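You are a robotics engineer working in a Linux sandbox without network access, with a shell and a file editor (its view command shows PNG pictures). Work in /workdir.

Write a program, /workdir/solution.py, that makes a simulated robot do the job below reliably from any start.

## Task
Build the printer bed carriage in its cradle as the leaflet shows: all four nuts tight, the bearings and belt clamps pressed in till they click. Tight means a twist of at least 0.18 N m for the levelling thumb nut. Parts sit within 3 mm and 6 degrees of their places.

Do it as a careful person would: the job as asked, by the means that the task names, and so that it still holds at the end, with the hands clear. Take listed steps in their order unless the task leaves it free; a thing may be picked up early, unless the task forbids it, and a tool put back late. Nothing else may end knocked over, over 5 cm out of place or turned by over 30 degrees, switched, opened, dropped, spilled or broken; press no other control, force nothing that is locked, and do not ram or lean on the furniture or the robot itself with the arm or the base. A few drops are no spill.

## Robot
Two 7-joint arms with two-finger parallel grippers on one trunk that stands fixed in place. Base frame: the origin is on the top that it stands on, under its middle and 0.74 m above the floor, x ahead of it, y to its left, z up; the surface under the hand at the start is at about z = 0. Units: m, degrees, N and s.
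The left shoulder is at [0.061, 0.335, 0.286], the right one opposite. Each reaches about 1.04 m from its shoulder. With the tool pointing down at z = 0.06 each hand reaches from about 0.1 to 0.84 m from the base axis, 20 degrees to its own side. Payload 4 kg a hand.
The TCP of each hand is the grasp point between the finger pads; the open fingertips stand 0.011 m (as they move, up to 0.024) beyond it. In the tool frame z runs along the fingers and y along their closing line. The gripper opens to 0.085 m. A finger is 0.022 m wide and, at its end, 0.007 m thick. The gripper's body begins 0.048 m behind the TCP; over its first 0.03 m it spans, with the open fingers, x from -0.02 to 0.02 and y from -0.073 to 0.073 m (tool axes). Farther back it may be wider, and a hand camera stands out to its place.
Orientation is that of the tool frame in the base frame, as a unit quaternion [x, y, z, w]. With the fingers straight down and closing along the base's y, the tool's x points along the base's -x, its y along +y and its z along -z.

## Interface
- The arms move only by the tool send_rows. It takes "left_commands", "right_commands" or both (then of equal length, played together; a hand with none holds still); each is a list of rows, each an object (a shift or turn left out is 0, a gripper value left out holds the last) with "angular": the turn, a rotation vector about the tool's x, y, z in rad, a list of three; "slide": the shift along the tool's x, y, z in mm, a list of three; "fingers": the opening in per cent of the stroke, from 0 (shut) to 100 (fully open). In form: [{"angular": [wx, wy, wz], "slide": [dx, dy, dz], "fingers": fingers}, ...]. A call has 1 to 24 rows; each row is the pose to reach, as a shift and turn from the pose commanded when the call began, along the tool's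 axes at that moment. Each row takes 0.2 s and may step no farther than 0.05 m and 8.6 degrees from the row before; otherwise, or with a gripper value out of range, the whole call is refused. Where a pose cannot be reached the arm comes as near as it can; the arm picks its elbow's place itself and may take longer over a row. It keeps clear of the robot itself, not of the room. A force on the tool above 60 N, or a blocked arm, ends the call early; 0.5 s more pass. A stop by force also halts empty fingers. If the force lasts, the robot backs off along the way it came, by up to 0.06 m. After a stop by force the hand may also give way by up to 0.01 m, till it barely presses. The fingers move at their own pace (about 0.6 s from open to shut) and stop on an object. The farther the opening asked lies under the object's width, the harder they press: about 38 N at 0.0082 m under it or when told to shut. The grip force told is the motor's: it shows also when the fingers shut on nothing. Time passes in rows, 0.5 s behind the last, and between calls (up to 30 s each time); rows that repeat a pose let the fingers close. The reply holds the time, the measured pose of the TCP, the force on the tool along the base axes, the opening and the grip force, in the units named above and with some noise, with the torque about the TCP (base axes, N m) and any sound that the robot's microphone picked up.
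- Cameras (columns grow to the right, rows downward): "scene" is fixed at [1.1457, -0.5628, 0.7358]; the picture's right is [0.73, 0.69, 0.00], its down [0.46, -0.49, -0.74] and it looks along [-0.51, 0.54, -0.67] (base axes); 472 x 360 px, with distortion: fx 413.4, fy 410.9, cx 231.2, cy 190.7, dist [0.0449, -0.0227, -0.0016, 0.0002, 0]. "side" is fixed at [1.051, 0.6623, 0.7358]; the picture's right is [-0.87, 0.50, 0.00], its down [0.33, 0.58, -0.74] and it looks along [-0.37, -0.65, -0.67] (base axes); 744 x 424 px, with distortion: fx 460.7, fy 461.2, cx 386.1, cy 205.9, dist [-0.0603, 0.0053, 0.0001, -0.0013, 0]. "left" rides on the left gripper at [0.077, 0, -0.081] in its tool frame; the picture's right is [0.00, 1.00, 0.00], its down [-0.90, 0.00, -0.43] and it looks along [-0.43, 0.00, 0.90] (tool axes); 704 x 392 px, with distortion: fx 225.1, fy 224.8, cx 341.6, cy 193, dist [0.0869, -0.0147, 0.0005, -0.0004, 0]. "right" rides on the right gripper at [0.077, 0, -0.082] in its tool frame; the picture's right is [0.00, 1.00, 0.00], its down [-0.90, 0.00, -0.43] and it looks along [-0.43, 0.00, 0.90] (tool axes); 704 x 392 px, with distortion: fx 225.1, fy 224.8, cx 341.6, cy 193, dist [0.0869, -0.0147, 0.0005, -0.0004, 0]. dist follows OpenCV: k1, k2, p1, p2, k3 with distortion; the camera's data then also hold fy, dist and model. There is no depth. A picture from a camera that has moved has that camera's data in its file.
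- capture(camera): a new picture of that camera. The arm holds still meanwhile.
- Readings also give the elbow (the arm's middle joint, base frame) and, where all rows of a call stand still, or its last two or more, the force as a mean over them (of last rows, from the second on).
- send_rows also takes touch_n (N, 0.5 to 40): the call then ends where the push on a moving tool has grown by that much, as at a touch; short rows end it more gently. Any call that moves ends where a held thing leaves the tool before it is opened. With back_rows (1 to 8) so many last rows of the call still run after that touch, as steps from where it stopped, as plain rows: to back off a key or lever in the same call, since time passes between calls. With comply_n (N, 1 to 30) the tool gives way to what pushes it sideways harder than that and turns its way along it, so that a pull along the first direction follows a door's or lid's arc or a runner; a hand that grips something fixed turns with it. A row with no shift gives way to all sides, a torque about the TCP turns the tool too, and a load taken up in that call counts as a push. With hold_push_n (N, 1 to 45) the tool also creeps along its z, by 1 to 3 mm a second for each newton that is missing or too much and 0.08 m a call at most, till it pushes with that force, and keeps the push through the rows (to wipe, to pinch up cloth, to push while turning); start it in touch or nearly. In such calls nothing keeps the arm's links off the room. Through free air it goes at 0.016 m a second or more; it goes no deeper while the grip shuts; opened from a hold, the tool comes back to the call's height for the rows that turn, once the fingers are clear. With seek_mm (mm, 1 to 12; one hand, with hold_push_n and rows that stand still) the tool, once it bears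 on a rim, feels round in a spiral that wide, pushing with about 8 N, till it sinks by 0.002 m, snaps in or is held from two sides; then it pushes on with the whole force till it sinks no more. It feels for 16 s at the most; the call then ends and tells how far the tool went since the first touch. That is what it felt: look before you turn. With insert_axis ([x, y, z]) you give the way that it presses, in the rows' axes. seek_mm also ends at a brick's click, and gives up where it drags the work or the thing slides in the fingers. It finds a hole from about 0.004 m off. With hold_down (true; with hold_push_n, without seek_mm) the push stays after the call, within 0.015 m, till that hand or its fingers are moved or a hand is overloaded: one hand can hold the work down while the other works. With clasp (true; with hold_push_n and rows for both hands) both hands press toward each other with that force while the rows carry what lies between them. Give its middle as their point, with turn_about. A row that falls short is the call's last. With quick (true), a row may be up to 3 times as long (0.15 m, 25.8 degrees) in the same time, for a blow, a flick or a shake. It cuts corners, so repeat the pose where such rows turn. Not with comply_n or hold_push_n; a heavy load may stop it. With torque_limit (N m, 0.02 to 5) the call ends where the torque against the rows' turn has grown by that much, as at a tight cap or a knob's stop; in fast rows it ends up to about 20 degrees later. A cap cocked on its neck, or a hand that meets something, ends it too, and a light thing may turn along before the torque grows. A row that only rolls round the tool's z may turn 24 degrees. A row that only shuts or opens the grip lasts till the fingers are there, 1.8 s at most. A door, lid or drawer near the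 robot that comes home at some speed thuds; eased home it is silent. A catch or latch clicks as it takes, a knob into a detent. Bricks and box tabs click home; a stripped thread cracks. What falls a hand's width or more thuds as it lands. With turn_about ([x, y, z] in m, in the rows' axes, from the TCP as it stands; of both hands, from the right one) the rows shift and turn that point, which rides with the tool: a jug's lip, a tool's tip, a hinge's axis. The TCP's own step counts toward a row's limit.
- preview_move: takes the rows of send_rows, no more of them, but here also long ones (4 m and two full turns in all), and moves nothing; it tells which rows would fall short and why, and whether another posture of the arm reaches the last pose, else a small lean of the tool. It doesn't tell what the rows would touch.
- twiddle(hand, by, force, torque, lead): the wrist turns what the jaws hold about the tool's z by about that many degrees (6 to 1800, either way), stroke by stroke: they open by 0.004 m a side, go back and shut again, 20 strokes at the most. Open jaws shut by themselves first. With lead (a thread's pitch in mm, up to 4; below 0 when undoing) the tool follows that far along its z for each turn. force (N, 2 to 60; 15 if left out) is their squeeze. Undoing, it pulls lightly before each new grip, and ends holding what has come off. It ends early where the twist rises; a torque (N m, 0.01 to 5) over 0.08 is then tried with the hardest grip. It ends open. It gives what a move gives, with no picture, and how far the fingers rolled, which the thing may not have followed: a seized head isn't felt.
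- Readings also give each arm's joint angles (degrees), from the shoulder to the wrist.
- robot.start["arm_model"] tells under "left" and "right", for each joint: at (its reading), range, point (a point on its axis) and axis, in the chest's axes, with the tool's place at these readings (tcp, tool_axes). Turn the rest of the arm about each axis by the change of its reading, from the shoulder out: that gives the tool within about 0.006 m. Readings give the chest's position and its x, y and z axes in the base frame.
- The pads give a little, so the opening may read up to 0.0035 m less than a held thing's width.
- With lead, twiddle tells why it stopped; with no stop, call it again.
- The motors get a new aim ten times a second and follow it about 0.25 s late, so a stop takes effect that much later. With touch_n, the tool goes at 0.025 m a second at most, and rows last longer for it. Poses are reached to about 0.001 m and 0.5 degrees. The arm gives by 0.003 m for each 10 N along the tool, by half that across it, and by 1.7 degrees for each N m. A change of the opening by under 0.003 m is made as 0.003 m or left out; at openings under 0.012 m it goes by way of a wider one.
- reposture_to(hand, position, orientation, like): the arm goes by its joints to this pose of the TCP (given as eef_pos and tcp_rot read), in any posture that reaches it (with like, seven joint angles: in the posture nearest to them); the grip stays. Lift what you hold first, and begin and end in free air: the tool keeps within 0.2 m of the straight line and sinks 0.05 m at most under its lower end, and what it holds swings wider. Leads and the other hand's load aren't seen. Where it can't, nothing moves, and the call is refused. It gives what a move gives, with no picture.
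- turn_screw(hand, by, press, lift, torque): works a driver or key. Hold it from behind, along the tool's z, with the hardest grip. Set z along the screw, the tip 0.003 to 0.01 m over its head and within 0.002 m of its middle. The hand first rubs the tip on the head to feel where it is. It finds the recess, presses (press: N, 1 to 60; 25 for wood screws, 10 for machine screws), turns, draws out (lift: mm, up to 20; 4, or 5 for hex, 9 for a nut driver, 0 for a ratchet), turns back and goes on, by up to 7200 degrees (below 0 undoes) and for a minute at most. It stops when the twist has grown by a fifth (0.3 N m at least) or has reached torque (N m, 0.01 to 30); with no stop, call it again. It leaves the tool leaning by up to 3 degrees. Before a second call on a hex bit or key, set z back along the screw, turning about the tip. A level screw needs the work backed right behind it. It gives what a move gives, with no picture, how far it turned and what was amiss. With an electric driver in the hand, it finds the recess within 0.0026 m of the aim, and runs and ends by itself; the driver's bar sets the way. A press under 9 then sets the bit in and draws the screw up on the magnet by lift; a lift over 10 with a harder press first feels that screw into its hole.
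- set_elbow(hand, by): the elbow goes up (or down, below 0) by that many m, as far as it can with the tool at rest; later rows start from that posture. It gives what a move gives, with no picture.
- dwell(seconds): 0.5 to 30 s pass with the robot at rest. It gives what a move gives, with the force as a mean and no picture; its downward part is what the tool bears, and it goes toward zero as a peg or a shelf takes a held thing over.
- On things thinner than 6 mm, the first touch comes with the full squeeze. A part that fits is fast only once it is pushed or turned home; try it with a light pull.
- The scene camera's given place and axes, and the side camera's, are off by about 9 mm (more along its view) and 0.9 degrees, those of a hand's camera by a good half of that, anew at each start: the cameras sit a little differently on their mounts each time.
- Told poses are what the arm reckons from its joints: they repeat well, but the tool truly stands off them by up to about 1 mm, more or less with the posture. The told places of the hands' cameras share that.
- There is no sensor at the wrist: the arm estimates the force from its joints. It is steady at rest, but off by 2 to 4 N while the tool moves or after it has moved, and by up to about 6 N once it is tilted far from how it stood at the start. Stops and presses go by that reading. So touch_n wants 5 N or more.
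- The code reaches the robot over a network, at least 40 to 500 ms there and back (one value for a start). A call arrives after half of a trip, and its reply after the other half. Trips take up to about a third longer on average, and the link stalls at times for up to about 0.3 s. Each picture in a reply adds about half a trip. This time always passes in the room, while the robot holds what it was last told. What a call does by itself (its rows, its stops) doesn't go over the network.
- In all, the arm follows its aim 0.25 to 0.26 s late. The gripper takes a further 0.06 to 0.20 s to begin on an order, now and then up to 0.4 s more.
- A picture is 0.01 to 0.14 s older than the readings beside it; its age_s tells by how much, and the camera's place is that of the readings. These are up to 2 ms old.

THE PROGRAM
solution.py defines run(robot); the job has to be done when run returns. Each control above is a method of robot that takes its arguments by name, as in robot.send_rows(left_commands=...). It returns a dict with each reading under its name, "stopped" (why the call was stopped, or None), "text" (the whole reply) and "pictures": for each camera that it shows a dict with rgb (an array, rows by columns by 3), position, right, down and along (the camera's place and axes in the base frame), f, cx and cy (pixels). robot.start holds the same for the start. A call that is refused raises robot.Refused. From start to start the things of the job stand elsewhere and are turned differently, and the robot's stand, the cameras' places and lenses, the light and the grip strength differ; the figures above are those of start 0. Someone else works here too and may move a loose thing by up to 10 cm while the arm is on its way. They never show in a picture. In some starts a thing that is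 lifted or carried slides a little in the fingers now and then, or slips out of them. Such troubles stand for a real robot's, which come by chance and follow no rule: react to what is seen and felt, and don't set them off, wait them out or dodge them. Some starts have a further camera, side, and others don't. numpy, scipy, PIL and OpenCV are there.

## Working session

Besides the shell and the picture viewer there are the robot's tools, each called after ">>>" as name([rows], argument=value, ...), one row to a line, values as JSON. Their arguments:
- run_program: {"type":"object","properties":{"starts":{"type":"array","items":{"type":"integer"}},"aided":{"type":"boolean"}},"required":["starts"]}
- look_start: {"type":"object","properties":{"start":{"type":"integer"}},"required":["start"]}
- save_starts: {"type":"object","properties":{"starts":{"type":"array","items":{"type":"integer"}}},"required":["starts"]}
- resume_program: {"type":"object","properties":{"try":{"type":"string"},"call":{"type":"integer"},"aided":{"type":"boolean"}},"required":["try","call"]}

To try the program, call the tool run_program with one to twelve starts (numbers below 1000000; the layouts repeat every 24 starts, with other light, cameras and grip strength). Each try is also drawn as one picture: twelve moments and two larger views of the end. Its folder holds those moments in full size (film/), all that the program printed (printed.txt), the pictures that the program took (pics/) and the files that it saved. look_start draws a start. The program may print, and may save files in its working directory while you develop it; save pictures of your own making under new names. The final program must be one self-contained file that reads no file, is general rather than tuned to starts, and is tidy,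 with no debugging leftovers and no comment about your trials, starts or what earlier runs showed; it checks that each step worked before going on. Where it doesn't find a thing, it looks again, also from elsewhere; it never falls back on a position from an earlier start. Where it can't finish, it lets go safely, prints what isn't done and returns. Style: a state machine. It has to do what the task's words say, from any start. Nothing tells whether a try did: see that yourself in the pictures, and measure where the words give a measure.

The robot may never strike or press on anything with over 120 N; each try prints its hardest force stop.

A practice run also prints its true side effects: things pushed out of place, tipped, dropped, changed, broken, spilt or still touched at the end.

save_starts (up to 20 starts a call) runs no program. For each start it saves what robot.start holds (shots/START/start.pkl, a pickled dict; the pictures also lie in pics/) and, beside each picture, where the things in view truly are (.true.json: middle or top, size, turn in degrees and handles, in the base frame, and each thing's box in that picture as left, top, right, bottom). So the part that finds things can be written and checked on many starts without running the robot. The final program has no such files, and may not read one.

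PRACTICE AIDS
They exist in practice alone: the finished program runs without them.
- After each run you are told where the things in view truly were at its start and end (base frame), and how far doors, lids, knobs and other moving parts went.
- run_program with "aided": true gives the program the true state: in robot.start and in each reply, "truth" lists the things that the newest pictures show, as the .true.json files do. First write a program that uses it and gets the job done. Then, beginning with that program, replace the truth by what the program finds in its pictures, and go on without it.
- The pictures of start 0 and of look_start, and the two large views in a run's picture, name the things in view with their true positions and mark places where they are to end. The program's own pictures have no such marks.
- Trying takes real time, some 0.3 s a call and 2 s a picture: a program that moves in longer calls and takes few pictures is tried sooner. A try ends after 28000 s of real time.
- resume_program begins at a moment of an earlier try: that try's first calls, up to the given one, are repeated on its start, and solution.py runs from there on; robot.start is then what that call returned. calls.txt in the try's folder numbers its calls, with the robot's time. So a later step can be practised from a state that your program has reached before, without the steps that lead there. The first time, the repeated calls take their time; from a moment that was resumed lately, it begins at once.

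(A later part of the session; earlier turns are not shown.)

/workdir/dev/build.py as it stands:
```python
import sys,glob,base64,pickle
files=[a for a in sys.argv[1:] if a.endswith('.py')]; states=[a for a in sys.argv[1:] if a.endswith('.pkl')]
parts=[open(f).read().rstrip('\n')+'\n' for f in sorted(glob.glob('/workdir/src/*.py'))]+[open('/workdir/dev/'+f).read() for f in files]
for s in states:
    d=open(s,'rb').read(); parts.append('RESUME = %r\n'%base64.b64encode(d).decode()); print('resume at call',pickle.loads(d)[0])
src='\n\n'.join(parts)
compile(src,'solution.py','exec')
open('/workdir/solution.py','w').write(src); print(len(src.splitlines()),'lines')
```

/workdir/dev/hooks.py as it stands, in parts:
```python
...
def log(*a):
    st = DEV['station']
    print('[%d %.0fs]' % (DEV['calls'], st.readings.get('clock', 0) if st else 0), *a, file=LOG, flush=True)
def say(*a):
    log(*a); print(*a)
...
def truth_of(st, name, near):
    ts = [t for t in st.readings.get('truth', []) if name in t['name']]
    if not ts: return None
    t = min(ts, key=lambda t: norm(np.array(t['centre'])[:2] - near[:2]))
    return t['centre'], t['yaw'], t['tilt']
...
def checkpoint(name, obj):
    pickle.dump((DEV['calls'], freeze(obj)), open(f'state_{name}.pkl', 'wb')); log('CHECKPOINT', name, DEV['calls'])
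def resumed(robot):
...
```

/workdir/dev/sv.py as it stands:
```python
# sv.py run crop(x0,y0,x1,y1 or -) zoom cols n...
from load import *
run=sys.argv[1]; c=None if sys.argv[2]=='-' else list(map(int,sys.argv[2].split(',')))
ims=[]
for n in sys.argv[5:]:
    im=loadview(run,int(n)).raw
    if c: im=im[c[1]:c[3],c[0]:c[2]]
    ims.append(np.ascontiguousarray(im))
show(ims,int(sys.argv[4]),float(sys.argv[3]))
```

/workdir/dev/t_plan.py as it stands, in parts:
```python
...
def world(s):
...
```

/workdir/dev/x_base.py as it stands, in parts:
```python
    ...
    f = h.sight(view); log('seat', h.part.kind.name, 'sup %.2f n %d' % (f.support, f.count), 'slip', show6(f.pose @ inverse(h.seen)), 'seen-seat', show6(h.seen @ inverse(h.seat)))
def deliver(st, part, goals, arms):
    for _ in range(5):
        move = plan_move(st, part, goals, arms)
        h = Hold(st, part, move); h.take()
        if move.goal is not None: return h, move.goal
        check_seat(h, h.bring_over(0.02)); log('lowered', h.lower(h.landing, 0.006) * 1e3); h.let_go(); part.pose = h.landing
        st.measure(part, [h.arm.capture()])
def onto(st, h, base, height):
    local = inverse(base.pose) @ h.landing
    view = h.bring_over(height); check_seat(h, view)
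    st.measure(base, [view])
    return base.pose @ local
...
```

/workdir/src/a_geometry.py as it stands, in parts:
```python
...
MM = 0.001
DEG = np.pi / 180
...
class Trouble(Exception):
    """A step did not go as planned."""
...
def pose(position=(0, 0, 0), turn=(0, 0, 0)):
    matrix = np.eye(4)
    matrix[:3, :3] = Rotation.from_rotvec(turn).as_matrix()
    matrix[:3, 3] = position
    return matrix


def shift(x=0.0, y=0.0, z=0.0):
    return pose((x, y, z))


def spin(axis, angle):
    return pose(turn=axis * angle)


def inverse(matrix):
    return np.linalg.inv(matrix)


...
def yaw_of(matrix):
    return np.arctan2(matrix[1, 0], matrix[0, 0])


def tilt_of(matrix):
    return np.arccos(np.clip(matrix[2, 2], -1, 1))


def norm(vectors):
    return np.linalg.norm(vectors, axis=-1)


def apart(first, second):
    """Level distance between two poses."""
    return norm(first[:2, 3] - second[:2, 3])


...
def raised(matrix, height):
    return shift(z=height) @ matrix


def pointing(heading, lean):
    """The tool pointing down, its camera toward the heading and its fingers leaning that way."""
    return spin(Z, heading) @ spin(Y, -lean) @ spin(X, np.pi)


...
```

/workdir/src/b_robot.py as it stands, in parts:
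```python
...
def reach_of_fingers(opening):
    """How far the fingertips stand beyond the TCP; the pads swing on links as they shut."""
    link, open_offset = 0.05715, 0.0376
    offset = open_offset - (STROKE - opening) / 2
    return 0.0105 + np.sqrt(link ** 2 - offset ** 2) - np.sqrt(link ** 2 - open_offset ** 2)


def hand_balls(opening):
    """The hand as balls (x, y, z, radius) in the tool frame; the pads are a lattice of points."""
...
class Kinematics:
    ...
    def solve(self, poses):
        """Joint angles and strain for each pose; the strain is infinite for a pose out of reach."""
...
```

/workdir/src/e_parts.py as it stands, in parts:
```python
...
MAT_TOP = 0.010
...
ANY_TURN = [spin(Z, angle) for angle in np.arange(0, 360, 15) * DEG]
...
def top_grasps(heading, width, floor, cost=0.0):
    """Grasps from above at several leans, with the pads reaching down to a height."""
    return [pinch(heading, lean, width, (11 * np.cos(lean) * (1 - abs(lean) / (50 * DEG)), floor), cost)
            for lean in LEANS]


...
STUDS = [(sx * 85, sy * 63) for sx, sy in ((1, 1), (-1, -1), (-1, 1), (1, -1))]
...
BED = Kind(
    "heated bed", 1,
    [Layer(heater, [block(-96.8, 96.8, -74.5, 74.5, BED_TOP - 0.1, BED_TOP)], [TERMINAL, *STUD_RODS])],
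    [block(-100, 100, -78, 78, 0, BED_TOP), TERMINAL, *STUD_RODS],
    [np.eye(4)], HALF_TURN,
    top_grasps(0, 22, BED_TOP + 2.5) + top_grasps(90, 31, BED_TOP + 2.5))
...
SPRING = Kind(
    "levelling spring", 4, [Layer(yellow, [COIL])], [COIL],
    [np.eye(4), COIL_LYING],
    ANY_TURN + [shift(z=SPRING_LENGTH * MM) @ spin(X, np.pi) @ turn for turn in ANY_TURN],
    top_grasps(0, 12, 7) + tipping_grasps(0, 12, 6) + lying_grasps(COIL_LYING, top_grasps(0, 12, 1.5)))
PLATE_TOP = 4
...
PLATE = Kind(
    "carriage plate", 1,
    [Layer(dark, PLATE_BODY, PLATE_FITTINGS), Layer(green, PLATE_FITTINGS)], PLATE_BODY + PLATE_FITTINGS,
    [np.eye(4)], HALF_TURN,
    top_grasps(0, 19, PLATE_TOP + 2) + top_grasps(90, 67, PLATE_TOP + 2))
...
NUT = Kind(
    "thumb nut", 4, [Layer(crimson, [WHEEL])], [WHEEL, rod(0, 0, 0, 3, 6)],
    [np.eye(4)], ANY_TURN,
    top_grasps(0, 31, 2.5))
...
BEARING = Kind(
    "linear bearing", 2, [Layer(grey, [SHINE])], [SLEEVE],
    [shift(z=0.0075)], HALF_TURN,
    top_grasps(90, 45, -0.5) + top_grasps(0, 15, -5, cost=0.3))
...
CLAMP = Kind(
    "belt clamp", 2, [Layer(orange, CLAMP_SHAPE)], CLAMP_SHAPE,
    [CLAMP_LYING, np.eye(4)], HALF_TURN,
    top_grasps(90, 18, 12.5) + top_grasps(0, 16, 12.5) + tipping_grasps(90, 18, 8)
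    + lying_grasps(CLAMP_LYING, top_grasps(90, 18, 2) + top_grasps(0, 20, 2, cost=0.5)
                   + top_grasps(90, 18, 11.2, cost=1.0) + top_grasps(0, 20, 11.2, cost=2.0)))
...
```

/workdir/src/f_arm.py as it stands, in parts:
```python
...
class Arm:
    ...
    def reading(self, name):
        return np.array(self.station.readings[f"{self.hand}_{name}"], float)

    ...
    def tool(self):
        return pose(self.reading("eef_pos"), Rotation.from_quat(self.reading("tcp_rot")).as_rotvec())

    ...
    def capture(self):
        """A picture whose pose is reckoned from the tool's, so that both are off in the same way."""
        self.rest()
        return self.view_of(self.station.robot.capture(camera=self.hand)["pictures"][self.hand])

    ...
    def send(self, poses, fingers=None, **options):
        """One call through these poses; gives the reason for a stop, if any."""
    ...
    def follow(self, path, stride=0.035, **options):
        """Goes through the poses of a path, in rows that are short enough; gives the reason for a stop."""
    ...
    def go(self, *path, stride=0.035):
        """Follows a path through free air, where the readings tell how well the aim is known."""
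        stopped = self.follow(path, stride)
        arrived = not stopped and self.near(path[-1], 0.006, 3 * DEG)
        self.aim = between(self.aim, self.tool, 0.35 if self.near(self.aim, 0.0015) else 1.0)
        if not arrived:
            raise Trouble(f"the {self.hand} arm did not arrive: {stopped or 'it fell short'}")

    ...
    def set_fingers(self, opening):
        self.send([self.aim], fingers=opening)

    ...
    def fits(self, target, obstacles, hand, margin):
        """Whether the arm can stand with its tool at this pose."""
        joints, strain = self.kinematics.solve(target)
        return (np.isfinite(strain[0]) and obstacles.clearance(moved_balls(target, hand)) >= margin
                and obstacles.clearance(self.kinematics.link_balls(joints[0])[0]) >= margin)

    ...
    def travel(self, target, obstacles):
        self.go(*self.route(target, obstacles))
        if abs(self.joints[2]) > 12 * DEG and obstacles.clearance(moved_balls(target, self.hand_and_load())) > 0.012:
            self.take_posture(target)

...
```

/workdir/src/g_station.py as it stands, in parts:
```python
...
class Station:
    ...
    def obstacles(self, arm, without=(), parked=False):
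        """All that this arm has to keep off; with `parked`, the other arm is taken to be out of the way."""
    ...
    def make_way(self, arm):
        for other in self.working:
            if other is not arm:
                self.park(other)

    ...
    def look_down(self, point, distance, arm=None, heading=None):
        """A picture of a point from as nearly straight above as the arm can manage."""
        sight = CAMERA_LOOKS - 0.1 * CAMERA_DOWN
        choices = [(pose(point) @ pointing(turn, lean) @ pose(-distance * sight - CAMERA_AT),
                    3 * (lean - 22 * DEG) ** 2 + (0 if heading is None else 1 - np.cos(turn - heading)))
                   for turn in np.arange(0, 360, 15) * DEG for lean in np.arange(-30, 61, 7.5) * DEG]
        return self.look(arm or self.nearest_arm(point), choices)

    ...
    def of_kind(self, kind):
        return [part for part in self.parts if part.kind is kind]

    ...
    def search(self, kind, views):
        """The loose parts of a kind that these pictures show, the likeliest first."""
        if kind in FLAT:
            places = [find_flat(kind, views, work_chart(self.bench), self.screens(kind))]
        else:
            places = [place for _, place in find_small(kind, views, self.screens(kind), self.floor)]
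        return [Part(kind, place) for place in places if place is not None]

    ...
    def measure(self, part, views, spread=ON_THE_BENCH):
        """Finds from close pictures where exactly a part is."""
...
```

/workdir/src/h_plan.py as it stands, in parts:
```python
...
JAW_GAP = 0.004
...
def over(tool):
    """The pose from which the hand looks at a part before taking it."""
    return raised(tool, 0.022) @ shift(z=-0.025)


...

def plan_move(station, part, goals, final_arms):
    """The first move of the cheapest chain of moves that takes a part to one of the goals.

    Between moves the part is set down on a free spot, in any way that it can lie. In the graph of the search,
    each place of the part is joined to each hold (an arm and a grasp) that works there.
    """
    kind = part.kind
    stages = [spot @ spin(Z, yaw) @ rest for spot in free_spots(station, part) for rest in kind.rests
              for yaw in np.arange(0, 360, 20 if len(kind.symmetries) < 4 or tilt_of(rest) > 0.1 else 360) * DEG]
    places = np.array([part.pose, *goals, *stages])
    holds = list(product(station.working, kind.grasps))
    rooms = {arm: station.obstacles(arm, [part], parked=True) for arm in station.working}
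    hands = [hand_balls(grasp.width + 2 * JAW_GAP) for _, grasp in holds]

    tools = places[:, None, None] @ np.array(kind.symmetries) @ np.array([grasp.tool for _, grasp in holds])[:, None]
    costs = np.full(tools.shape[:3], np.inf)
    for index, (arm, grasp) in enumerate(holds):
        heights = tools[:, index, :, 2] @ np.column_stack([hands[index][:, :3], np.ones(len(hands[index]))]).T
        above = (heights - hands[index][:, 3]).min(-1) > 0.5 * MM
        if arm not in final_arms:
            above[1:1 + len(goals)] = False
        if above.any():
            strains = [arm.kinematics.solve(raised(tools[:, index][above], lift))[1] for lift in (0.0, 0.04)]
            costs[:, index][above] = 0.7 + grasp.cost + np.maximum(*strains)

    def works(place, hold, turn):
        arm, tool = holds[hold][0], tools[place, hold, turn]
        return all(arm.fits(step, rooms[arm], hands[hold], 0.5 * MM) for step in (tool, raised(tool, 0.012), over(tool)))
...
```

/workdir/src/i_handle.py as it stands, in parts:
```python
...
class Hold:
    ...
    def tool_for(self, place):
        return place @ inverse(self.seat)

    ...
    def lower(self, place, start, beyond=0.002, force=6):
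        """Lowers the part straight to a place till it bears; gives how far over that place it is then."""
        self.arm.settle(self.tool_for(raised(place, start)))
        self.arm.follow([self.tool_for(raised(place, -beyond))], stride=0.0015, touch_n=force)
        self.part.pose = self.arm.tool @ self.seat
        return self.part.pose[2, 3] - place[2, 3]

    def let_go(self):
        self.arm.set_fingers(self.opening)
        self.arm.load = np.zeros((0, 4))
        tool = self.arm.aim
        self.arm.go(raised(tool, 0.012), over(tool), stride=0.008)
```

>>> resume_program(try="013_start0", call=261, aided=true)

```text
start 0: the program ran to its end; ended at 673 s after 54 calls; force stops 0; side effects: none; picture: runs/014_start0/film.png
truly, at the start (base frame, m): heated bed middle [0.745, -0.249, 0.017], turned 92.0 degrees; levelling spring middle [0.621, -0.111, 0.01], turned -41.0 degrees; levelling spring middle [0.575, 0.116, 0.01], turned -86.0 degrees; levelling spring middle [0.595, -0.251, 0.01], turned 16.0 degrees; levelling spring middle [0.542, -0.29, 0.01], turned -25.0 degrees; carriage plate middle [0.687, 0.358, 0.009], turned 1.0 degrees; levelling thumb nut middle [0.493, 0.234, 0.007], turned 101.0 degrees; levelling thumb nut middle [0.474, 0.076, 0.007], turned 55.0 degrees; levelling thumb nut middle [0.498, 0.39, 0.007], turned -35.0 degrees; levelling thumb nut middle [0.517, 0.164, 0.007], turned 167.0 degrees; linear bearing middle [0.472, -0.034, 0.008], turned 153.0 degrees; belt clamp middle [0.839, 0.19, 0.008], turned 72.0 degrees; linear bearing middle [0.491, -0.374, 0.008], turned 101.0 degrees; belt clamp middle [0.565, -0.025, 0.008], turned -10.0 degrees; leaflet middle [0.288, 0.066, 0.133], turned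 91.0 degrees; bearing rest middle [0.505, -0.145, 0.006], turned 90.0 degrees
truly, at the end (base frame, m): heated bed middle [0.69, 0.07, 0.027], turned 90.0 degrees; levelling spring middle [0.626, -0.014, 0.023], turned 47.0 degrees; levelling spring middle [0.627, 0.156, 0.023], turned 165.0 degrees; levelling spring middle [0.754, 0.155, 0.023], turned 2.0 degrees; carriage plate middle [0.689, 0.07, 0.042], turned -91.0 degrees; levelling thumb nut middle [0.493, 0.234, 0.007], turned 101.0 degrees; levelling thumb nut middle [0.474, 0.076, 0.007], turned 55.0 degrees; levelling thumb nut middle [0.498, 0.39, 0.007], turned -35.0 degrees; levelling thumb nut middle [0.627, 0.155, 0.043], turned -3.0 degrees; linear bearing middle [0.472, -0.034, 0.008], turned 153.0 degrees; belt clamp middle [0.839, 0.19, 0.008], turned 72.0 degrees; linear bearing middle [0.491, -0.374, 0.008], turned 101.0 degrees; belt clamp middle [0.565, -0.025, 0.008], turned -10.0 degrees; bearing rest middle [0.505, -0.145, 0.006], turned 90.0 degrees; leaflet middle [0.288, 0.066, 0.133], turned 91.0 degrees
```

```bash
cd /workdir && grep 'ANG\|{' runs/014_start0/log.txt | cut -c1-220 | tr -s ' '
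```

```text
[263 621s] ANG 3 real -0.2 Tz 0.20 F [ 1.7 -0.7 -0.3] z 64.2 None
[264 622s] ANG 6 real -0.1 Tz 0.10 F [ 1.7 -1. -1.5] z 64.0 None
[265 623s] ANG 9 real -0.5 Tz 0.05 F [ 1. -1.6 0.8] z 64.0 None
[266 624s] ANG 12 real -0.3 Tz 0.02 F [ 1.4 -1.1 0.4] z 64.0 None
[267 625s] ANG 15 real -0.3 Tz 0.12 F [ 1.1 -1. -1.3] z 64.0 None
[268 626s] ANG 18 real -0.5 Tz 0.15 F [ 1.6 0.1 -1. ] z 64.0 None
[269 628s] ANG 21 real -0.3 Tz 0.26 F [ 1. -2.3 -0.1] z 64.0 None
[270 629s] ANG 24 real -0.5 Tz 0.36 F [-0.1 -0.5 0.3] z 64.0 None
[272 630s] ANG truth ([0.627, 0.155, 0.043], 22.0, 0) ([0.689, 0.07, 0.042], -90.0, 0) ([0.69, 0.07, 0.027], 90.0, 0)
[273 631s] ANG 27 real -0.5 Tz 0.15 F [ 2.2 -1.9 -0.2] z 64.0 None
[274 632s] ANG 30 real -0.5 Tz 0.31 F [ 2.5 -1.4 0.7] z 64.0 None
[275 633s] ANG 33 real -0.7 Tz 0.29 F [ 0.9 -2. 0.4] z 64.1 None
[276 634s] ANG 36 real -0.4 Tz 0.20 F [ 1.3 -2.1 0.5] z 64.3 None
[277 636s] ANG 39 real -0.8 Tz 0.24 F [ 1.6 -0.6 0.1] z 64.3 None
[278 637s] ANG 42 real -0.6 Tz 0.25 F [ 3. -0.8 -1.4] z 64.3 None
[279 638s] ANG 45 real -0.5 Tz 0.31 F [ 1.5 0.1 -0.7] z 64.3 None
[280 639s] ANG 48 real -0.5 Tz 0.23 F [ 0.6 -0.3 0. ] z 64.2 None
[282 640s] ANG truth ([0.628, 0.156, 0.043], 7.0, 0) ([0.689, 0.07, 0.042], -91.0, 0) ([0.69, 0.07, 0.027], 89.0, 0)
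[283 641s] ANG 51 real -0.3 Tz 0.21 F [-0.9 0.4 -0.3] z 64.2 None
[284 643s] ANG 54 real -0.2 Tz 0.11 F [3. 0.2 0.1] z 64.0 None
[285 644s] ANG 57 real -0.5 Tz 0.05 F [-0.4 1.5 2.1] z 64.0 None
[286 645s] ANG 60 real -0.7 Tz 0.07 F [ 2.6 -0.8 -0.2] z 64.0 None
[287 646s] ANG 63 real -0.6 Tz 0.48 F [ 1.3 1.8 -1. ] z 63.9 None
[288 647s] ANG 66 real -0.6 Tz 0.39 F [ 2.4 0.6 -1.3] z 63.9 None
[289 648s] ANG 69 real -0.8 Tz 0.60 F [3.6 2.8 0. ] z 63.9 None
[290 650s] ANG 72 real -0.6 Tz 0.38 F [ 0.2 3. -0.2] z 63.9 None
[292 651s] ANG truth ([0.628, 0.155, 0.043], 0.0, 0) ([0.689, 0.07, 0.042], -91.0, 0) ([0.69, 0.07, 0.027], 89.0, 0)
[293 652s] ANG 75 real -0.5 Tz 0.42 F [-1.2 3. -0.8] z 63.8 None
[294 653s] ANG 78 real -0.6 Tz 0.30 F [ 1.3 4.8 -0.7] z 63.8 None
[295 654s] ANG 81 real -0.4 Tz 0.21 F [ 0.6 2.4 -2. ] z 63.8 None
[296 655s] ANG 84 real -0.2 Tz 0.26 F [ 0.2 2.4 -0.5] z 63.8 None
[297 656s] ANG 87 real -0.4 Tz 0.32 F [1.3 1.4 0.6] z 63.8 None
[298 658s] ANG 90 real -0.5 Tz 0.24 F [1.2 2.3 1.3] z 63.8 None
[299 659s] ANG 93 real -0.5 Tz 0.39 F [0.1 2. 1.5] z 63.8 None
[300 660s] ANG 96 real -0.8 Tz 0.29 F [-0.2 2.8 -0.2] z 63.9 None
[302 661s] ANG truth ([0.628, 0.155, 0.043], -2.0, 0) ([0.689, 0.07, 0.042], -91.0, 0) ([0.69, 0.07, 0.027], 89.0, 0)
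[303 662s] ANG 99 real -0.5 Tz 0.42 F [ 0.6 3.3 -0.1] z 63.9 None
[304 663s] ANG 102 real -0.5 Tz 0.14 F [ 0.3 2.6 -0.1] z 63.9 None
[305 665s] ANG 105 real -0.4 Tz 0.37 F [ 1.2 2. -0.8] z 64.1 None
[306 666s] ANG 108 real -0.3 Tz 0.11 F [0.7 1.5 0.8] z 64.1 None
[307 667s] ANG 111 real -3.0 Tz -0.02 F [ 0.4 -0.2 0.3] z 64.1 None
[308 668s] send_rows left 3 [627.2 155.2 64.1] F [0.5 0.1 0.3] T [0.09 0.11 0.04] w30.5 g38 {'left hand out of reach, approached as far as the arm can': 'row 1 (row 1: joint 7 at its end (1 is at the shoulder); short 
[308 668s] ANG 114 real -6.0 Tz 0.04 F [0.5 0.1 0.3] z 64.1 None
[309 668s] send_rows left 3 [627.1 155.2 64.1] F [0.9 0.4 0.5] T [-0.09 0.23 0.06] w30.5 g37 {'left hand out of reach, approached as far as the arm can': 'row 1 (row 1: joint 7 at its end (1 is at the shoulder); sho
[309 668s] ANG 117 real -9.0 Tz 0.06 F [0.9 0.4 0.5] z 64.1 None
[310 669s] send_rows left 3 [627.2 155.2 64.1] F [ 0.4 -0.4 0.2] T [ 0.19 -0.08 -0.09] w30.5 g38 {'left hand out of reach, approached as far as the arm can': 'row 1 (row 1: joint 7 at its end (1 is at the shoulder); 
[310 669s] ANG 120 real -11.8 Tz -0.09 F [ 0.4 -0.4 0.2] z 64.1 None
[312 670s] ANG truth ([0.627, 0.155, 0.043], -3.0, 0) ([0.689, 0.07, 0.042], -90.0, 0) ([0.69, 0.069, 0.027], 90.0, 0)
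[315 673s] ANG truth ([0.627, 0.155, 0.043], -3.0, 0)
```

```bash
cd /workdir
python3 - <<'EOF'
p='/workdir/src/h_plan.py'; s=open(p).read()
s=s.replace("def plan_move(station, part, goals, final_arms):","def plan_move(station, part, goals, final=None):")
s=s.replace('''    each place of the part is joined to each hold (an arm and a grasp) that works there.
''','''    each place of the part is joined to each hold (an arm and a grasp) that works there. If a `final` hold is
    given, only that one may be used at the goals.
''')
s=s.replace("        if arm not in final_arms:","        if final is not None and not (arm is final.arm and grasp is final.grasp):")
s+='''

Swing = namedtuple("Swing", "arm grasp first span")


def plan_swing(station, place):
    """How a hand can turn a nut at this place: from its pose `first`, clockwise through `span`.

    Far studs are out of reach for an upright hand, so the hand leans and swings round the stud on a cone.
    """
    choices = []
    for arm, grasp in product(station.working, NUT.grasps):
        tools = np.array([place @ turn @ grasp.tool for turn in ANY_TURN])
        strains = np.maximum(*(arm.kinematics.solve(raised(tools, lift))[1] for lift in (0.0, 0.04)))
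        for first, steps in product(range(len(tools)), (4, 6, 8)):
            sweep = np.arange(first, first - steps - 1, -1)
            choices.append((strains[sweep].max() + 3 * grasp.cost + 5 / steps, arm, grasp, tools[sweep]))
    rooms = {arm: station.obstacles(arm, [nut for nut in station.of_kind(NUT) if apart(nut.pose, place) < 0.01],
                                    parked=True) for arm in station.working}
    for cost, arm, grasp, tools in sorted(choices, key=lambda choice: choice[0]):
        hand = hand_balls(grasp.width + 2 * JAW_GAP)
        if np.isfinite(cost) and all(arm.fits(tool, rooms[arm], hand, MM) for tool in (*tools, over(tools[0]))):
            return Swing(arm, grasp, tools[0] @ inverse(grasp.tool), (len(tools) - 1) * 15 * DEG)
    raise Trouble("no hand can turn a nut there")
'''
open(p,'w').write(s)
p='/workdir/dev/x_base.py'; s=open(p).read()
s=s.replace("def deliver(st, part, goals, arms):","def deliver(st, part, goals, arms=None):")
open(p,'w').write(s)
EOF
cat > dev/t_swing.py <<'EOF'
from t_plan import *
for s in range(24):
    st=world(s); B=raised(st.cradle,MAT_TOP); P=raised(B,0.023)
    for k,g in ((BED,[B]),(PLATE,[P]),(SPRING,[B@shift(x*MM,y*MM,3*MM) for x,y in STUDS])):
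        for p,q in zip(st.of_kind(k),g): p.pose=q; p.fitted=True
    o=[]
    for x,y in STUDS:
        g=P@shift(x*MM,y*MM,4*MM)
        try:
            w=plan_swing(st,g); T=w.first@w.grasp.tool
            j=np.degrees(w.arm.kinematics.solve([w.first@spin(Z,-a)@w.grasp.tool for a in np.linspace(0,w.span,5)])[0])
            o.append('%s lean%d span%d h%d j4>%d'%(w.arm.hand[0],round(np.degrees(np.arctan2(T[2,0],-T[2,2]))),round(w.span/DEG),round(yaw_of(T)/DEG),j[:,3].min()))
        except Trouble: o.append('FAIL')
    print(s,' | '.join(o),flush=True)
EOF
cd dev && python3 t_swing.py
```

```text
0 l lean0 span120 h15 j4>71 | r lean22 span90 h75 j4>39 | l lean0 span120 h0 j4>48 | l lean15 span120 h45 j4>43
1 l lean7 span120 h30 j4>50 | r lean22 span90 h60 j4>47 | r lean0 span120 h90 j4>61 | r lean30 span60 h60 j4>44
2 l lean0 span120 h15 j4>83 | r lean15 span120 h90 j4>41 | l lean0 span120 h0 j4>63 | l lean0 span120 h15 j4>47
3 l lean0 span120 h0 j4>61 | r lean15 span90 h60 j4>45 | r lean0 span120 h90 j4>67 | l lean22 span90 h30 j4>46
4 l lean0 span120 h0 j4>44 | r lean30 span90 h60 j4>43 | r lean0 span120 h90 j4>49 | l lean30 span60 h0 j4>44
5 l lean0 span120 h0 j4>46 | r lean22 span90 h60 j4>42 | r lean0 span120 h90 j4>56 | l lean30 span90 h30 j4>36
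6 l lean0 span120 h0 j4>64 | r lean22 span90 h60 j4>42 | r lean0 span120 h90 j4>58 | l lean15 span90 h30 j4>42
7 r lean-22 span120 h15 j4>121 | r lean0 span120 h-15 j4>104 | r lean-7 span120 h0 j4>110 | r lean-7 span120 h30 j4>116
8 l lean0 span120 h0 j4>78 | r lean15 span120 h75 j4>47 | l lean0 span120 h-15 j4>53 | l lean7 span120 h45 j4>48
9 l lean0 span120 h15 j4>63 | l lean30 span60 h0 j4>47 | l lean7 span120 h30 j4>48 | l lean22 span90 h30 j4>49
10 l lean0 span120 h0 j4>50 | r lean15 span120 h75 j4>41 | r lean0 span120 h90 j4>70 | l lean22 span60 h0 j4>45
11 l lean0 span120 h15 j4>72 | r lean22 span90 h75 j4>41 | l lean0 span120 h0 j4>51 | l lean15 span120 h45 j4>46
12 l lean0 span120 h15 j4>73 | l lean22 span90 h15 j4>40 | l lean0 span120 h0 j4>56 | l lean15 span120 h45 j4>44
13 l lean0 span120 h0 j4>53 | r lean15 span120 h75 j4>44 | r lean0 span120 h90 j4>72 | l lean22 span90 h15 j4>38
14 l lean0 span120 h0 j4>61 | r lean15 span90 h60 j4>47 | r lean0 span120 h90 j4>68 | l lean22 span90 h30 j4>46
15 l lean0 span120 h0 j4>63 | r lean22 span90 h60 j4>44 | r lean0 span120 h90 j4>60 | l lean15 span90 h30 j4>40
16 l lean0 span120 h0 j4>73 | r lean0 span120 h90 j4>45 | r lean0 span120 h90 j4>81 | l lean15 span120 h30 j4>47
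17 l lean0 span120 h-15 j4>58 | r lean0 span120 h90 j4>55 | r lean0 span120 h90 j4>88 | r lean7 span120 h90 j4>42
18 l lean0 span120 h0 j4>52 | r lean30 span90 h60 j4>38 | r lean0 span120 h90 j4>47 | l lean22 span60 h15 j4>45
19 l lean0 span120 h0 j4>52 | r lean15 span120 h75 j4>43 | r lean0 span120 h90 j4>71 | l lean22 span90 h15 j4>37
20 l lean0 span120 h0 j4>73 | r lean7 span120 h90 j4>48 | r lean0 span120 h90 j4>80 | l lean15 span120 h30 j4>46
21 l lean0 span120 h0 j4>67 | r lean22 span90 h60 j4>48 | r lean0 span120 h90 j4>62 | l lean15 span90 h30 j4>45
22 l lean0 span120 h0 j4>79 | r lean7 span120 h75 j4>43 | l lean0 span120 h-15 j4>54 | l lean7 span120 h30 j4>48
23 l lean0 span120 h0 j4>73 | r lean0 span120 h90 j4>44 | r lean0 span120 h90 j4>80 | l lean15 span120 h30 j4>47
```

```bash
cd /workdir && cat > dev/x_nut3.py <<'EOF'
def probe(st):
    arm = st.arms[0]
    st.make_way(arm)
    for op in (0.0, 0.031, 0.075):
        arm.set_fingers(op)
        T = shift(0.60, 0.33, reach_of_fingers(op)) @ pointing(0, 0)
        arm.travel(raised(T, 0.03), st.obstacles(arm))
        arm.go(raised(T, 0.004))
        arm.follow([raised(T, -0.008)], stride=0.0006, touch_n=6)
        say('probe', op, 'tip z by model %.1f' % ((arm.tool[2, 3] - reach_of_fingers(op)) * 1e3), arm.reading('force'))
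        arm.go(raised(T, 0.03))
def experiment(robot):
    st = resumed(robot)
    bed, plate = st.of_kind(BED)[0], st.of_kind(PLATE)[0]
    plate.pose = raised(plate.pose, -0.001)
    probe(st)
    for x, y in STUDS:
        seat = plate.pose @ shift(x * MM, y * MM, PLATE_TOP * MM)
        w = plan_swing(st, seat); arm = w.arm
        p = min([p for p in st.of_kind(NUT) if not p.fitted], key=lambda p: norm(p.middle - arm.kinematics.shoulder))
        h, _ = deliver(st, p, [raised(seat, 0.007)], w)
        h.landing = raised(w.first, 0.007); h.seat = pose(h.seat[:3, 3] - inverse(w.grasp.tool)[:3, 3]) @ inverse(w.grasp.tool)
        place = onto(st, h, plate, 0.015)
        say('nut', h.lower(place, 0.004, beyond=0.008) * 1e3)
        top = place[2, 3] - 0.0025; low = seat[2, 3]
        n = int(np.ceil(w.span / (8.4 * DEG))); turned = 0; tz = []
        while turned < 7.3 * 2 * np.pi:
            z = max(top - 0.0008 * turned / (2 * np.pi), low)
            base = raised(place, z - place[2, 3])
            sweep = [h.tool_for(base @ spin(Z, -a)) for a in np.linspace(0, w.span, n + 1)]
            if turned:
                arm.send([arm.aim] + sweep[::-1][1:], fingers=h.opening)
                arm.send([arm.aim] + [raised(t, -0.0008) for t in sweep[1:]], fingers=0.0)
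            else:
                arm.send([raised(t, -0.0008) for t in sweep[1:]])
            turned += w.span; tz.append(arm.reading('torque')[2])
            if len(tz) in (3, 10): arm.capture(); log('truth', truth_of(st, 'nut', place[:3, 3]), np.degrees(arm.joints))
        say(arm.hand, 'span', round(w.span / DEG), ' '.join('%.0f' % (t * 100) for t in tz), np.round(np.degrees(arm.joints)))
        h.let_go(); p.pose = raised(place, low - place[2, 3]); p.fitted = True
        st.measure(p, [arm.capture()], np.array([1, 1, 3, .01, .01, 1]))
    checkpoint('nuts', st)
EOF
python3 dev/build.py hooks.py x_base.py x_nut3.py runs/012_start0/state_plate.pkl
```

```text
resume at call 219
1499 lines
```

>>> resume_program(try="012_start0", call=219, aided=true)

```text
start 0: the program ran to its end; ended at 1303 s after 331 calls; force stops 0; side effects: none; picture: runs/015_start0/film.png
truly, at the start (base frame, m): heated bed middle [0.745, -0.249, 0.017], turned 92.0 degrees; levelling spring middle [0.621, -0.111, 0.01], turned -41.0 degrees; levelling spring middle [0.575, 0.116, 0.01], turned -86.0 degrees; levelling spring middle [0.595, -0.251, 0.01], turned 16.0 degrees; levelling spring middle [0.542, -0.29, 0.01], turned -25.0 degrees; carriage plate middle [0.687, 0.358, 0.009], turned 1.0 degrees; levelling thumb nut middle [0.493, 0.234, 0.007], turned 101.0 degrees; levelling thumb nut middle [0.474, 0.076, 0.007], turned 55.0 degrees; levelling thumb nut middle [0.498, 0.39, 0.007], turned -35.0 degrees; levelling thumb nut middle [0.517, 0.164, 0.007], turned 167.0 degrees; linear bearing middle [0.472, -0.034, 0.008], turned 153.0 degrees; belt clamp middle [0.839, 0.19, 0.008], turned 72.0 degrees; linear bearing middle [0.491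, -0.374, 0.008], turned 101.0 degrees; belt clamp middle [0.565, -0.025, 0.008], turned -10.0 degrees; leaflet middle [0.288, 0.066, 0.133], turned 91.0 degrees; bearing rest middle [0.505, -0.145, 0.006], turned 90.0 degrees
truly, at the end (base frame, m): heated bed middle [0.69, 0.07, 0.027], turned 89.0 degrees; levelling spring middle [0.625, -0.015, 0.023], turned 48.0 degrees; levelling spring middle [0.753, -0.017, 0.023], turned -70.0 degrees; carriage plate middle [0.691, 0.069, 0.042], turned -91.0 degrees; levelling thumb nut middle [0.754, 0.154, 0.043], turned 47.0 degrees; levelling thumb nut middle [0.752, -0.016, 0.043], turned 76.0 degrees; levelling thumb nut middle [0.628, 0.155, 0.043], turned 165.0 degrees; levelling thumb nut middle [0.626, -0.015, 0.043], turned 96.0 degrees; linear bearing middle [0.472, -0.034, 0.008], turned 153.0 degrees; belt clamp middle [0.839, 0.19, 0.008], turned 72.0 degrees; linear bearing middle [0.491, -0.374, 0.008], turned 101.0 degrees; belt clamp middle [0.565, -0.025, 0.008], turned -10.0 degrees; bearing rest middle [0.505, -0.145, 0.006], turned 90.0 degrees; leaflet middle [0.288, 0.066, 0.133], turned 91.0 degrees
probe 0.0 tip z by model -0.3 [-0.1  1.5  1.6]
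probe 0.031 tip z by model -0.0 [-0.4  0.   2.7]
probe 0.075 tip z by model -0.0 [-1.4 -0.4  1.7]
nut -2.806616853016454
right span 90 15 3 23 -5 10 0 13 9 6 13 9 26 6 10 16 -1 24 10 10 17 19 14 12 34 43 19 42 34 30 44 [ 37.  65.  20.  48.  -2.  52. -45.]
nut -2.5983871030565084
left span 120 9 10 2 0 5 1 0 5 -12 0 3 -5 -4 4 -5 8 -6 2 33 40 36 38 [  6.  55. -24.  70.  22.  59.  73.]
nut -0.3990071160618197
left span 120 0 2 5 11 -2 -1 -1 -2 5 -1 8 9 3 22 9 7 -1 8 6 57 47 40 [ -3.  69. -38.  43.  23.  67.  57.]
nut -2.198198405490022
left span 120 11 2 0 2 -1 2 -4 -3 -1 -4 3 -12 2 4 5 12 -4 6 37 59 36 38 [ 24.  63. -22.  50.  20.  70.  79.]
```

```bash
cd /workdir && grep 'truth\|seat\|CHECK\|{.[^t]' runs/015_start0/log.txt | cut -c1-250 | tr -s ' '
```

```text
[224 377s] send_rows left 21 {'touch_n': 6} [600. 329.9 24.1] F [-0.1 1.5 1.6] T [-0.27 0.03 -0.01] w0.0 g30 stopped in row 15 (left hand): the force on the tool changed by as much as was asked; the commanded pose now l {'stopped in row 15 (left
[229 383s] send_rows left 21 {'touch_n': 6} [599.7 330. 23.6] F [-0.4 0. 2.7] T [-0.19 -0.01 0.02] w30.7 g0 stopped in row 11 (left hand): the force on the tool changed by as much as was asked; the commanded pose now l {'stopped in row 11 (left
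[234 390s] send_rows left 21 {'touch_n': 6} [599.9 329.9 14.4] F [-1.4 -0.4 1.7] T [ 0.06 -0.04 -0.13] w75.6 g0 stopped in row 13 (left hand): the force on the tool changed by as much as was asked; the commanded pose now l {'stopped in row 13 (left
[241 408s] measure thumb nut sup 1.00 n 53 moved (-0.0 0.1 0.0 | 0.0 0.0 -0.0) mid [472.77 75.64 6.5 ] yaw 0.3 truth ([0.474, 0.076, 0.007], 55.0, 0)
[256 432s] seat thumb nut sup 1.00 n 47 slip (0.5 0.0 -1.3 | -0.1 2.2 0.0) seen-seat (-0.5 1.0 1.4 | 6.0 -1.2 -13.7)
[256 432s] measure carriage plate sup 0.80 n 610 moved (-0.7 -0.2 0.0 | -0.0 -0.0 -0.0) mid [690.42 69.02 42. ] yaw -89.5 truth ([0.691, 0.07, 0.042], -90.0, 0)
[262 439s] send_rows right 8 {'touch_n': 6} [752.3 -19.8 69.1] F [-0.4 -1.6 0.3] T [ 0.19 -0.02 0.28] w30.7 g38 stopped in row 8 (right hand): the force on the tool changed by as much as was asked; the commanded pose now l {'stopped in row 8 (righ
[269 457s] truth ([0.754, -0.015, 0.048], -126.0, 0) [ 43.6 66.8 37.6 48.5 -22.2 54.3 -35.5]
[285 507s] truth ([0.754, -0.014, 0.046], -43.0, 0) [ 42.4 66.3 33.2 48.3 -16.9 53.6 -38.2]
[329 650s] measure thumb nut sup 0.76 n 42 moved (-2.4 -0.5 1.9 | 0.0 0.0 -0.0) mid [751.78 -15.91 45.41] yaw 75.5 truth ([0.752, -0.016, 0.043], 75.0, 0)
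[337 669s] measure thumb nut sup 0.93 n 53 moved (0.2 -0.8 -0.0 | 0.0 0.0 -0.0) mid [497.64 389.67 6.5 ] yaw -1.1 truth ([0.498, 0.39, 0.007], -35.0, 0)
[347 683s] seat thumb nut sup 0.96 n 44 slip (0.3 0.1 -0.1 | 0.0 -0.5 0.0) seen-seat (-0.2 0.4 -0.1 | -0.2 0.0 105.0)
[347 683s] measure carriage plate sup 0.68 n 538 moved (0.1 -0.5 -0.0 | 0.0 0.0 -1.1) mid [690.53 68.57 42. ] yaw -90.6 truth ([0.691, 0.069, 0.042], -91.0, 0)
[353 690s] send_rows left 8 {'touch_n': 6} [627.7 154.7 67.2] F [ 0.4 -0.7 2.7] T [ 0.08 0.21 -0.05] w30.5 g38 stopped in row 8 (left hand): the force on the tool changed by as much as was asked; the commanded pose now li {'stopped in row 8 (left 
[360 711s] truth ([0.628, 0.156, 0.047], -126.0, 0) [ 4.1 55.1 -27. 70.4 25.2 60.3 72.1]
[376 772s] truth ([0.628, 0.155, 0.046], 109.0, 0) [ 5.3 54.6 -24.6 70.6 23.1 59.5 73.5]
[404 876s] measure thumb nut sup 0.95 n 55 moved (-0.9 0.3 1.1 | -0.0 0.0 0.0) mid [627.53 154.57 44.58] yaw 14.4 truth ([0.628, 0.155, 0.043], 165.0, 0)
[409 883s] measure thumb nut sup 0.82 n 45 moved (0.7 -0.4 -0.0 | 0.0 -0.0 -0.0) mid [492.55 234.42 6.5 ] yaw 0.3 truth ([0.493, 0.234, 0.007], 101.0, 0)
[424 907s] seat thumb nut sup 0.87 n 40 slip (2.4 -0.1 -3.7 | 0.1 2.8 0.1) seen-seat (0.4 3.1 4.0 | 25.6 -3.1 -86.2)
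[424 907s] measure carriage plate sup 0.63 n 64 moved (-0.9 -0.3 0.0 | -0.0 0.0 -0.3) mid [689.64 68.32 42. ] yaw -90.9 truth ([0.691, 0.069, 0.042], -91.0, 0)
[430 914s] send_rows left 8 {'touch_n': 6} [752.8 150. 72.1] F [-0.5 0.8 1.1] T [-0.22 0.06 -0.1 ] w30.0 g38 stopped in row 7 (left hand): the force on the tool changed by as much as was asked; the commanded pose now li {'stopped in row 7 (left 
[437 935s] truth ([0.754, 0.154, 0.048], -124.0, 0) [ -3.1 69.3 -38.3 42.6 23.9 67.7 56.9]
[453 994s] truth ([0.754, 0.154, 0.046], 116.0, 0) [ -2.8 69.1 -37.4 42.7 23. 67.3 57. ]
[481 1097s] measure thumb nut sup 0.87 n 48 moved (-0.4 1.9 -0.0 | 0.0 -0.0 0.0) mid [753.54 154.23 43.5 ] yaw 44.1 truth ([0.754, 0.154, 0.043], 47.0, 0)
[486 1105s] measure thumb nut sup 0.84 n 48 moved (0.4 0.1 -0.0 | 0.0 0.0 -0.0) mid [517.15 163.53 6.5 ] yaw 0.0 truth ([0.517, 0.164, 0.007], 167.0, 0)
[495 1117s] seat thumb nut sup 0.98 n 45 slip (0.1 0.0 0.1 | 0.1 -0.4 -0.0) seen-seat (0.1 0.1 -0.3 | -0.2 -0.3 -0.0)
[495 1117s] measure carriage plate sup 0.74 n 471 moved (1.0 0.4 -0.0 | -0.0 -0.0 0.1) mid [690.6 68.72 42. ] yaw -90.8 truth ([0.691, 0.069, 0.042], -91.0, 0)
[499 1122s] send_rows left 9 {'touch_n': 6} [626.3 -15.4 67.9] F [1.3 0.1 0. ] T [-0.21 0.12 0.05] w30.5 g38 stopped in row 9 (left hand): the force on the tool changed by as much as was asked; the commanded pose now li {'stopped in row 9 (left ha
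[506 1144s] truth ([0.626, -0.015, 0.047], 165.0, 0) [ 23.6 63.4 -22.3 48.5 20.9 71.2 79.7]
[522 1201s] truth ([0.627, -0.015, 0.046], 45.0, 0) [ 23.4 63.6 -22.5 48.6 20.9 70.9 79.7]
[550 1303s] measure thumb nut sup 0.67 n 38 moved (-1.0 0.7 0.4 | 0.0 0.0 -0.0) mid [625.42 -14.66 43.85] yaw -0.8 truth ([0.626, -0.015, 0.043], 96.0, 0)
[550 1303s] CHECKPOINT nuts 550
```

```bash
cd /workdir && grep -B1 'seat thumb\|measure thumb' runs/015_start0/log.txt | grep view | tr '\n' ' '; cd dev; python3 sv.py 015_start0 - 1 2 3 6 15 18 21 24
```

```text
[241 408s] view 1 right [256 432s] view 3 right [329 650s] view 6 right [337 669s] view 7 left [347 683s] view 9 left [404 876s] view 12 left [409 883s] view 13 left [424 907s] view 15 left [481 1097s] view 18 left [486 1105s] view 19 left [495 1117s] view 21 left [550 1303s] view 24 left 
```

View /workdir/v/a.png

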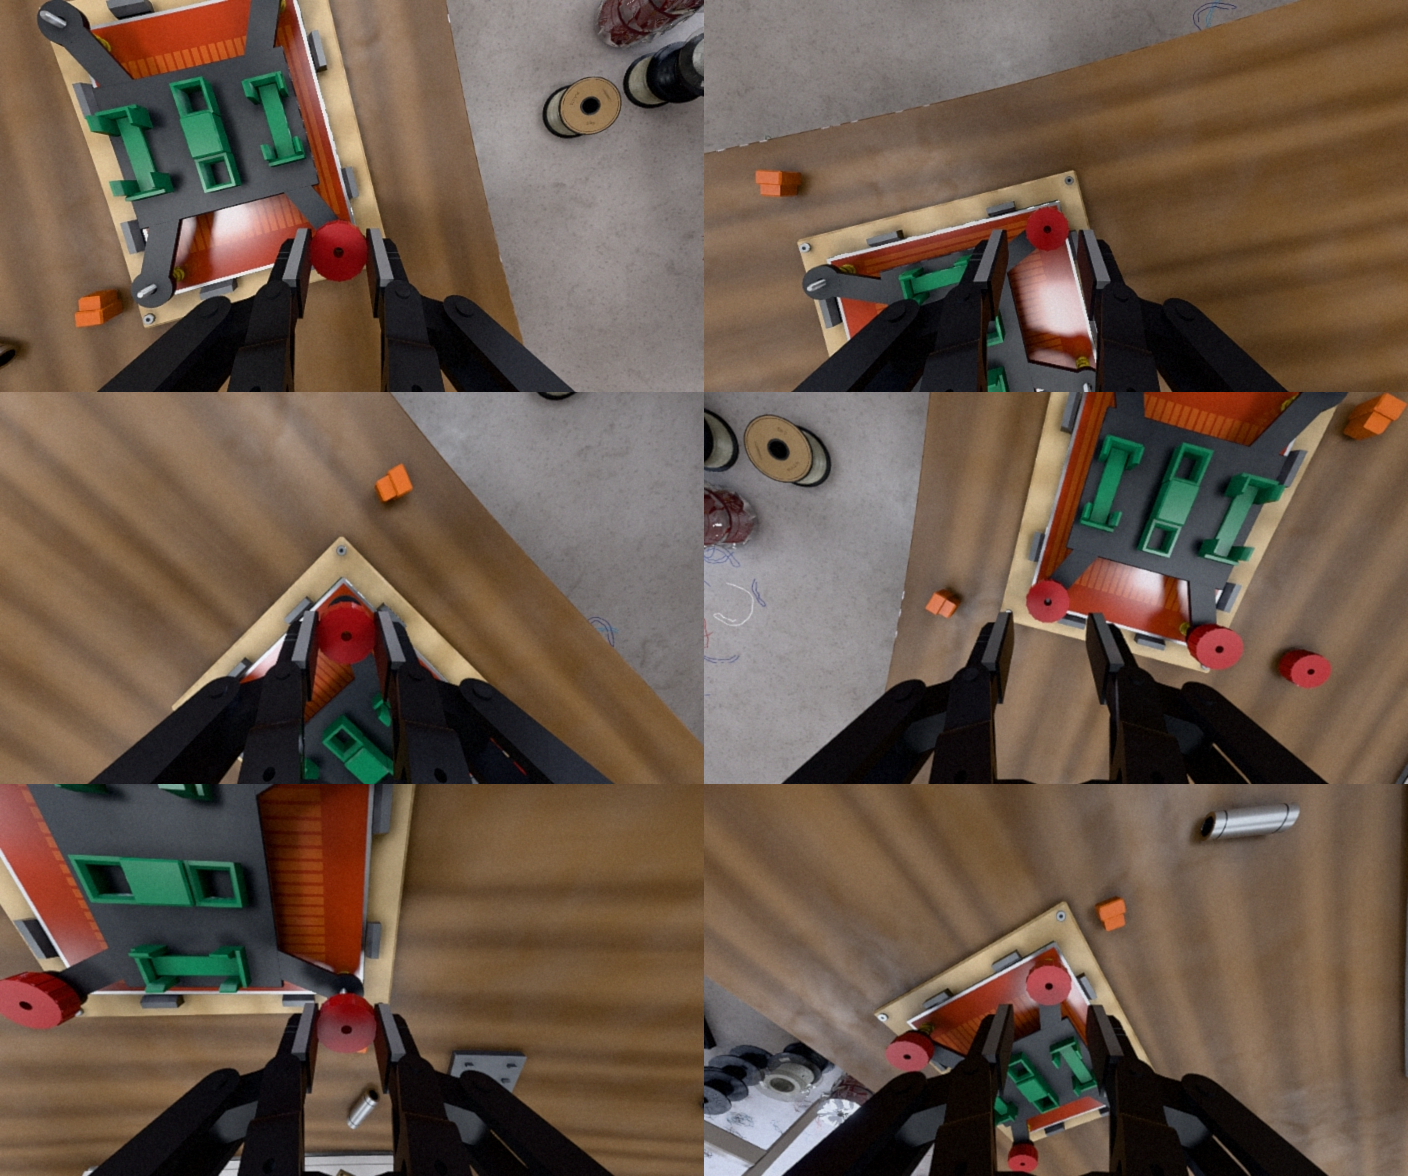

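```bash
cd /workdir
cat > dev/x_press.py <<'EOF'
def press(st, h, place, upto):
    arm = h.arm
    T = arm.aim
    for k in range(upto):
        T = raised(T, -0.001)
        arm.send([T, T, T])
        keys = {k: v for k, v in st.readings.items() if 'sound' in k or 'heard' in k}
        log('PRESS', k + 1, 'height %.1f' % (((arm.tool @ h.seat)[2, 3] - place[2, 3]) * 1e3), 'F', arm.reading('force'), [l for l in st.readings['text'].split('\n') if not l.startswith(('left_', 'right_', 'chest', 'clock')) and 'allow a turn' not in l])
        if arm.reading('force')[2] > 34: break
    arm.go(raised(arm.tool, 0.0), stride=0.002) if False else None
def experiment(robot):
    st = resumed(robot)
    bed, plate = st.of_kind(BED)[0], st.of_kind(PLATE)[0]
    BEARING.grasps[:] = top_grasps(0, 15, -5)
    goals = [plate.pose @ shift(0, y * MM, 14.5 * MM) for y in (44, -44)]
    for p in st.of_kind(BEARING)[:1]:
        h, k = deliver(st, p, goals); goals.pop(k)
        place = onto(st, h, plate, 0.02)
        say('bearing', h.lower(place, 0.012) * 1e3)
        checkpoint('bearing_on', (st, h, place))
        press(st, h, place, 16)
        h.arm.capture(); log('truth', truth_of(st, 'linear', place[:3, 3]))
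        h.arm.send([raised(h.arm.aim, 0.008)])
        h.let_go(); p.pose = place; p.fitted = True
        h.arm.capture(); log('truth', truth_of(st, 'linear', place[:3, 3]), place[:3, 3])
    checkpoint('bearing', st)
    goals = [plate.pose @ shift(x * MM, 0, 4 * MM) for x in (23, -23)]
    for p in st.of_kind(CLAMP)[:1]:
        vs = [st.look_down(p.middle, 0.13, heading=a * DEG) for a in (-45, 45)]
        q = min(st.search(CLAMP, vs), key=lambda q: norm(q.middle - p.middle)); p.pose = q.pose
        log('clamp', p.middle, yaw_of(p.pose) / DEG, tilt_of(p.pose) / DEG, truth_of(st, 'clamp', p.middle))
        h, k = deliver(st, p, goals); goals.pop(k)
        place = onto(st, h, plate, 0.02)
        say('clamp', h.lower(place, 0.012) * 1e3)
        checkpoint('clamp_on', (st, h, place))
        press(st, h, place, 16)
        h.arm.capture(); log('truth', truth_of(st, 'clamp', place[:3, 3]))
        h.arm.set_fingers(h.opening)
        h.let_go(); p.pose = place; p.fitted = True
        h.arm.capture(); log('truth', truth_of(st, 'clamp', place[:3, 3]), place[:3, 3])
EOF
python3 dev/build.py hooks.py x_base.py x_press.py runs/015_start0/state_nuts.pkl
```

```text
resume at call 550
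1498 lines
```

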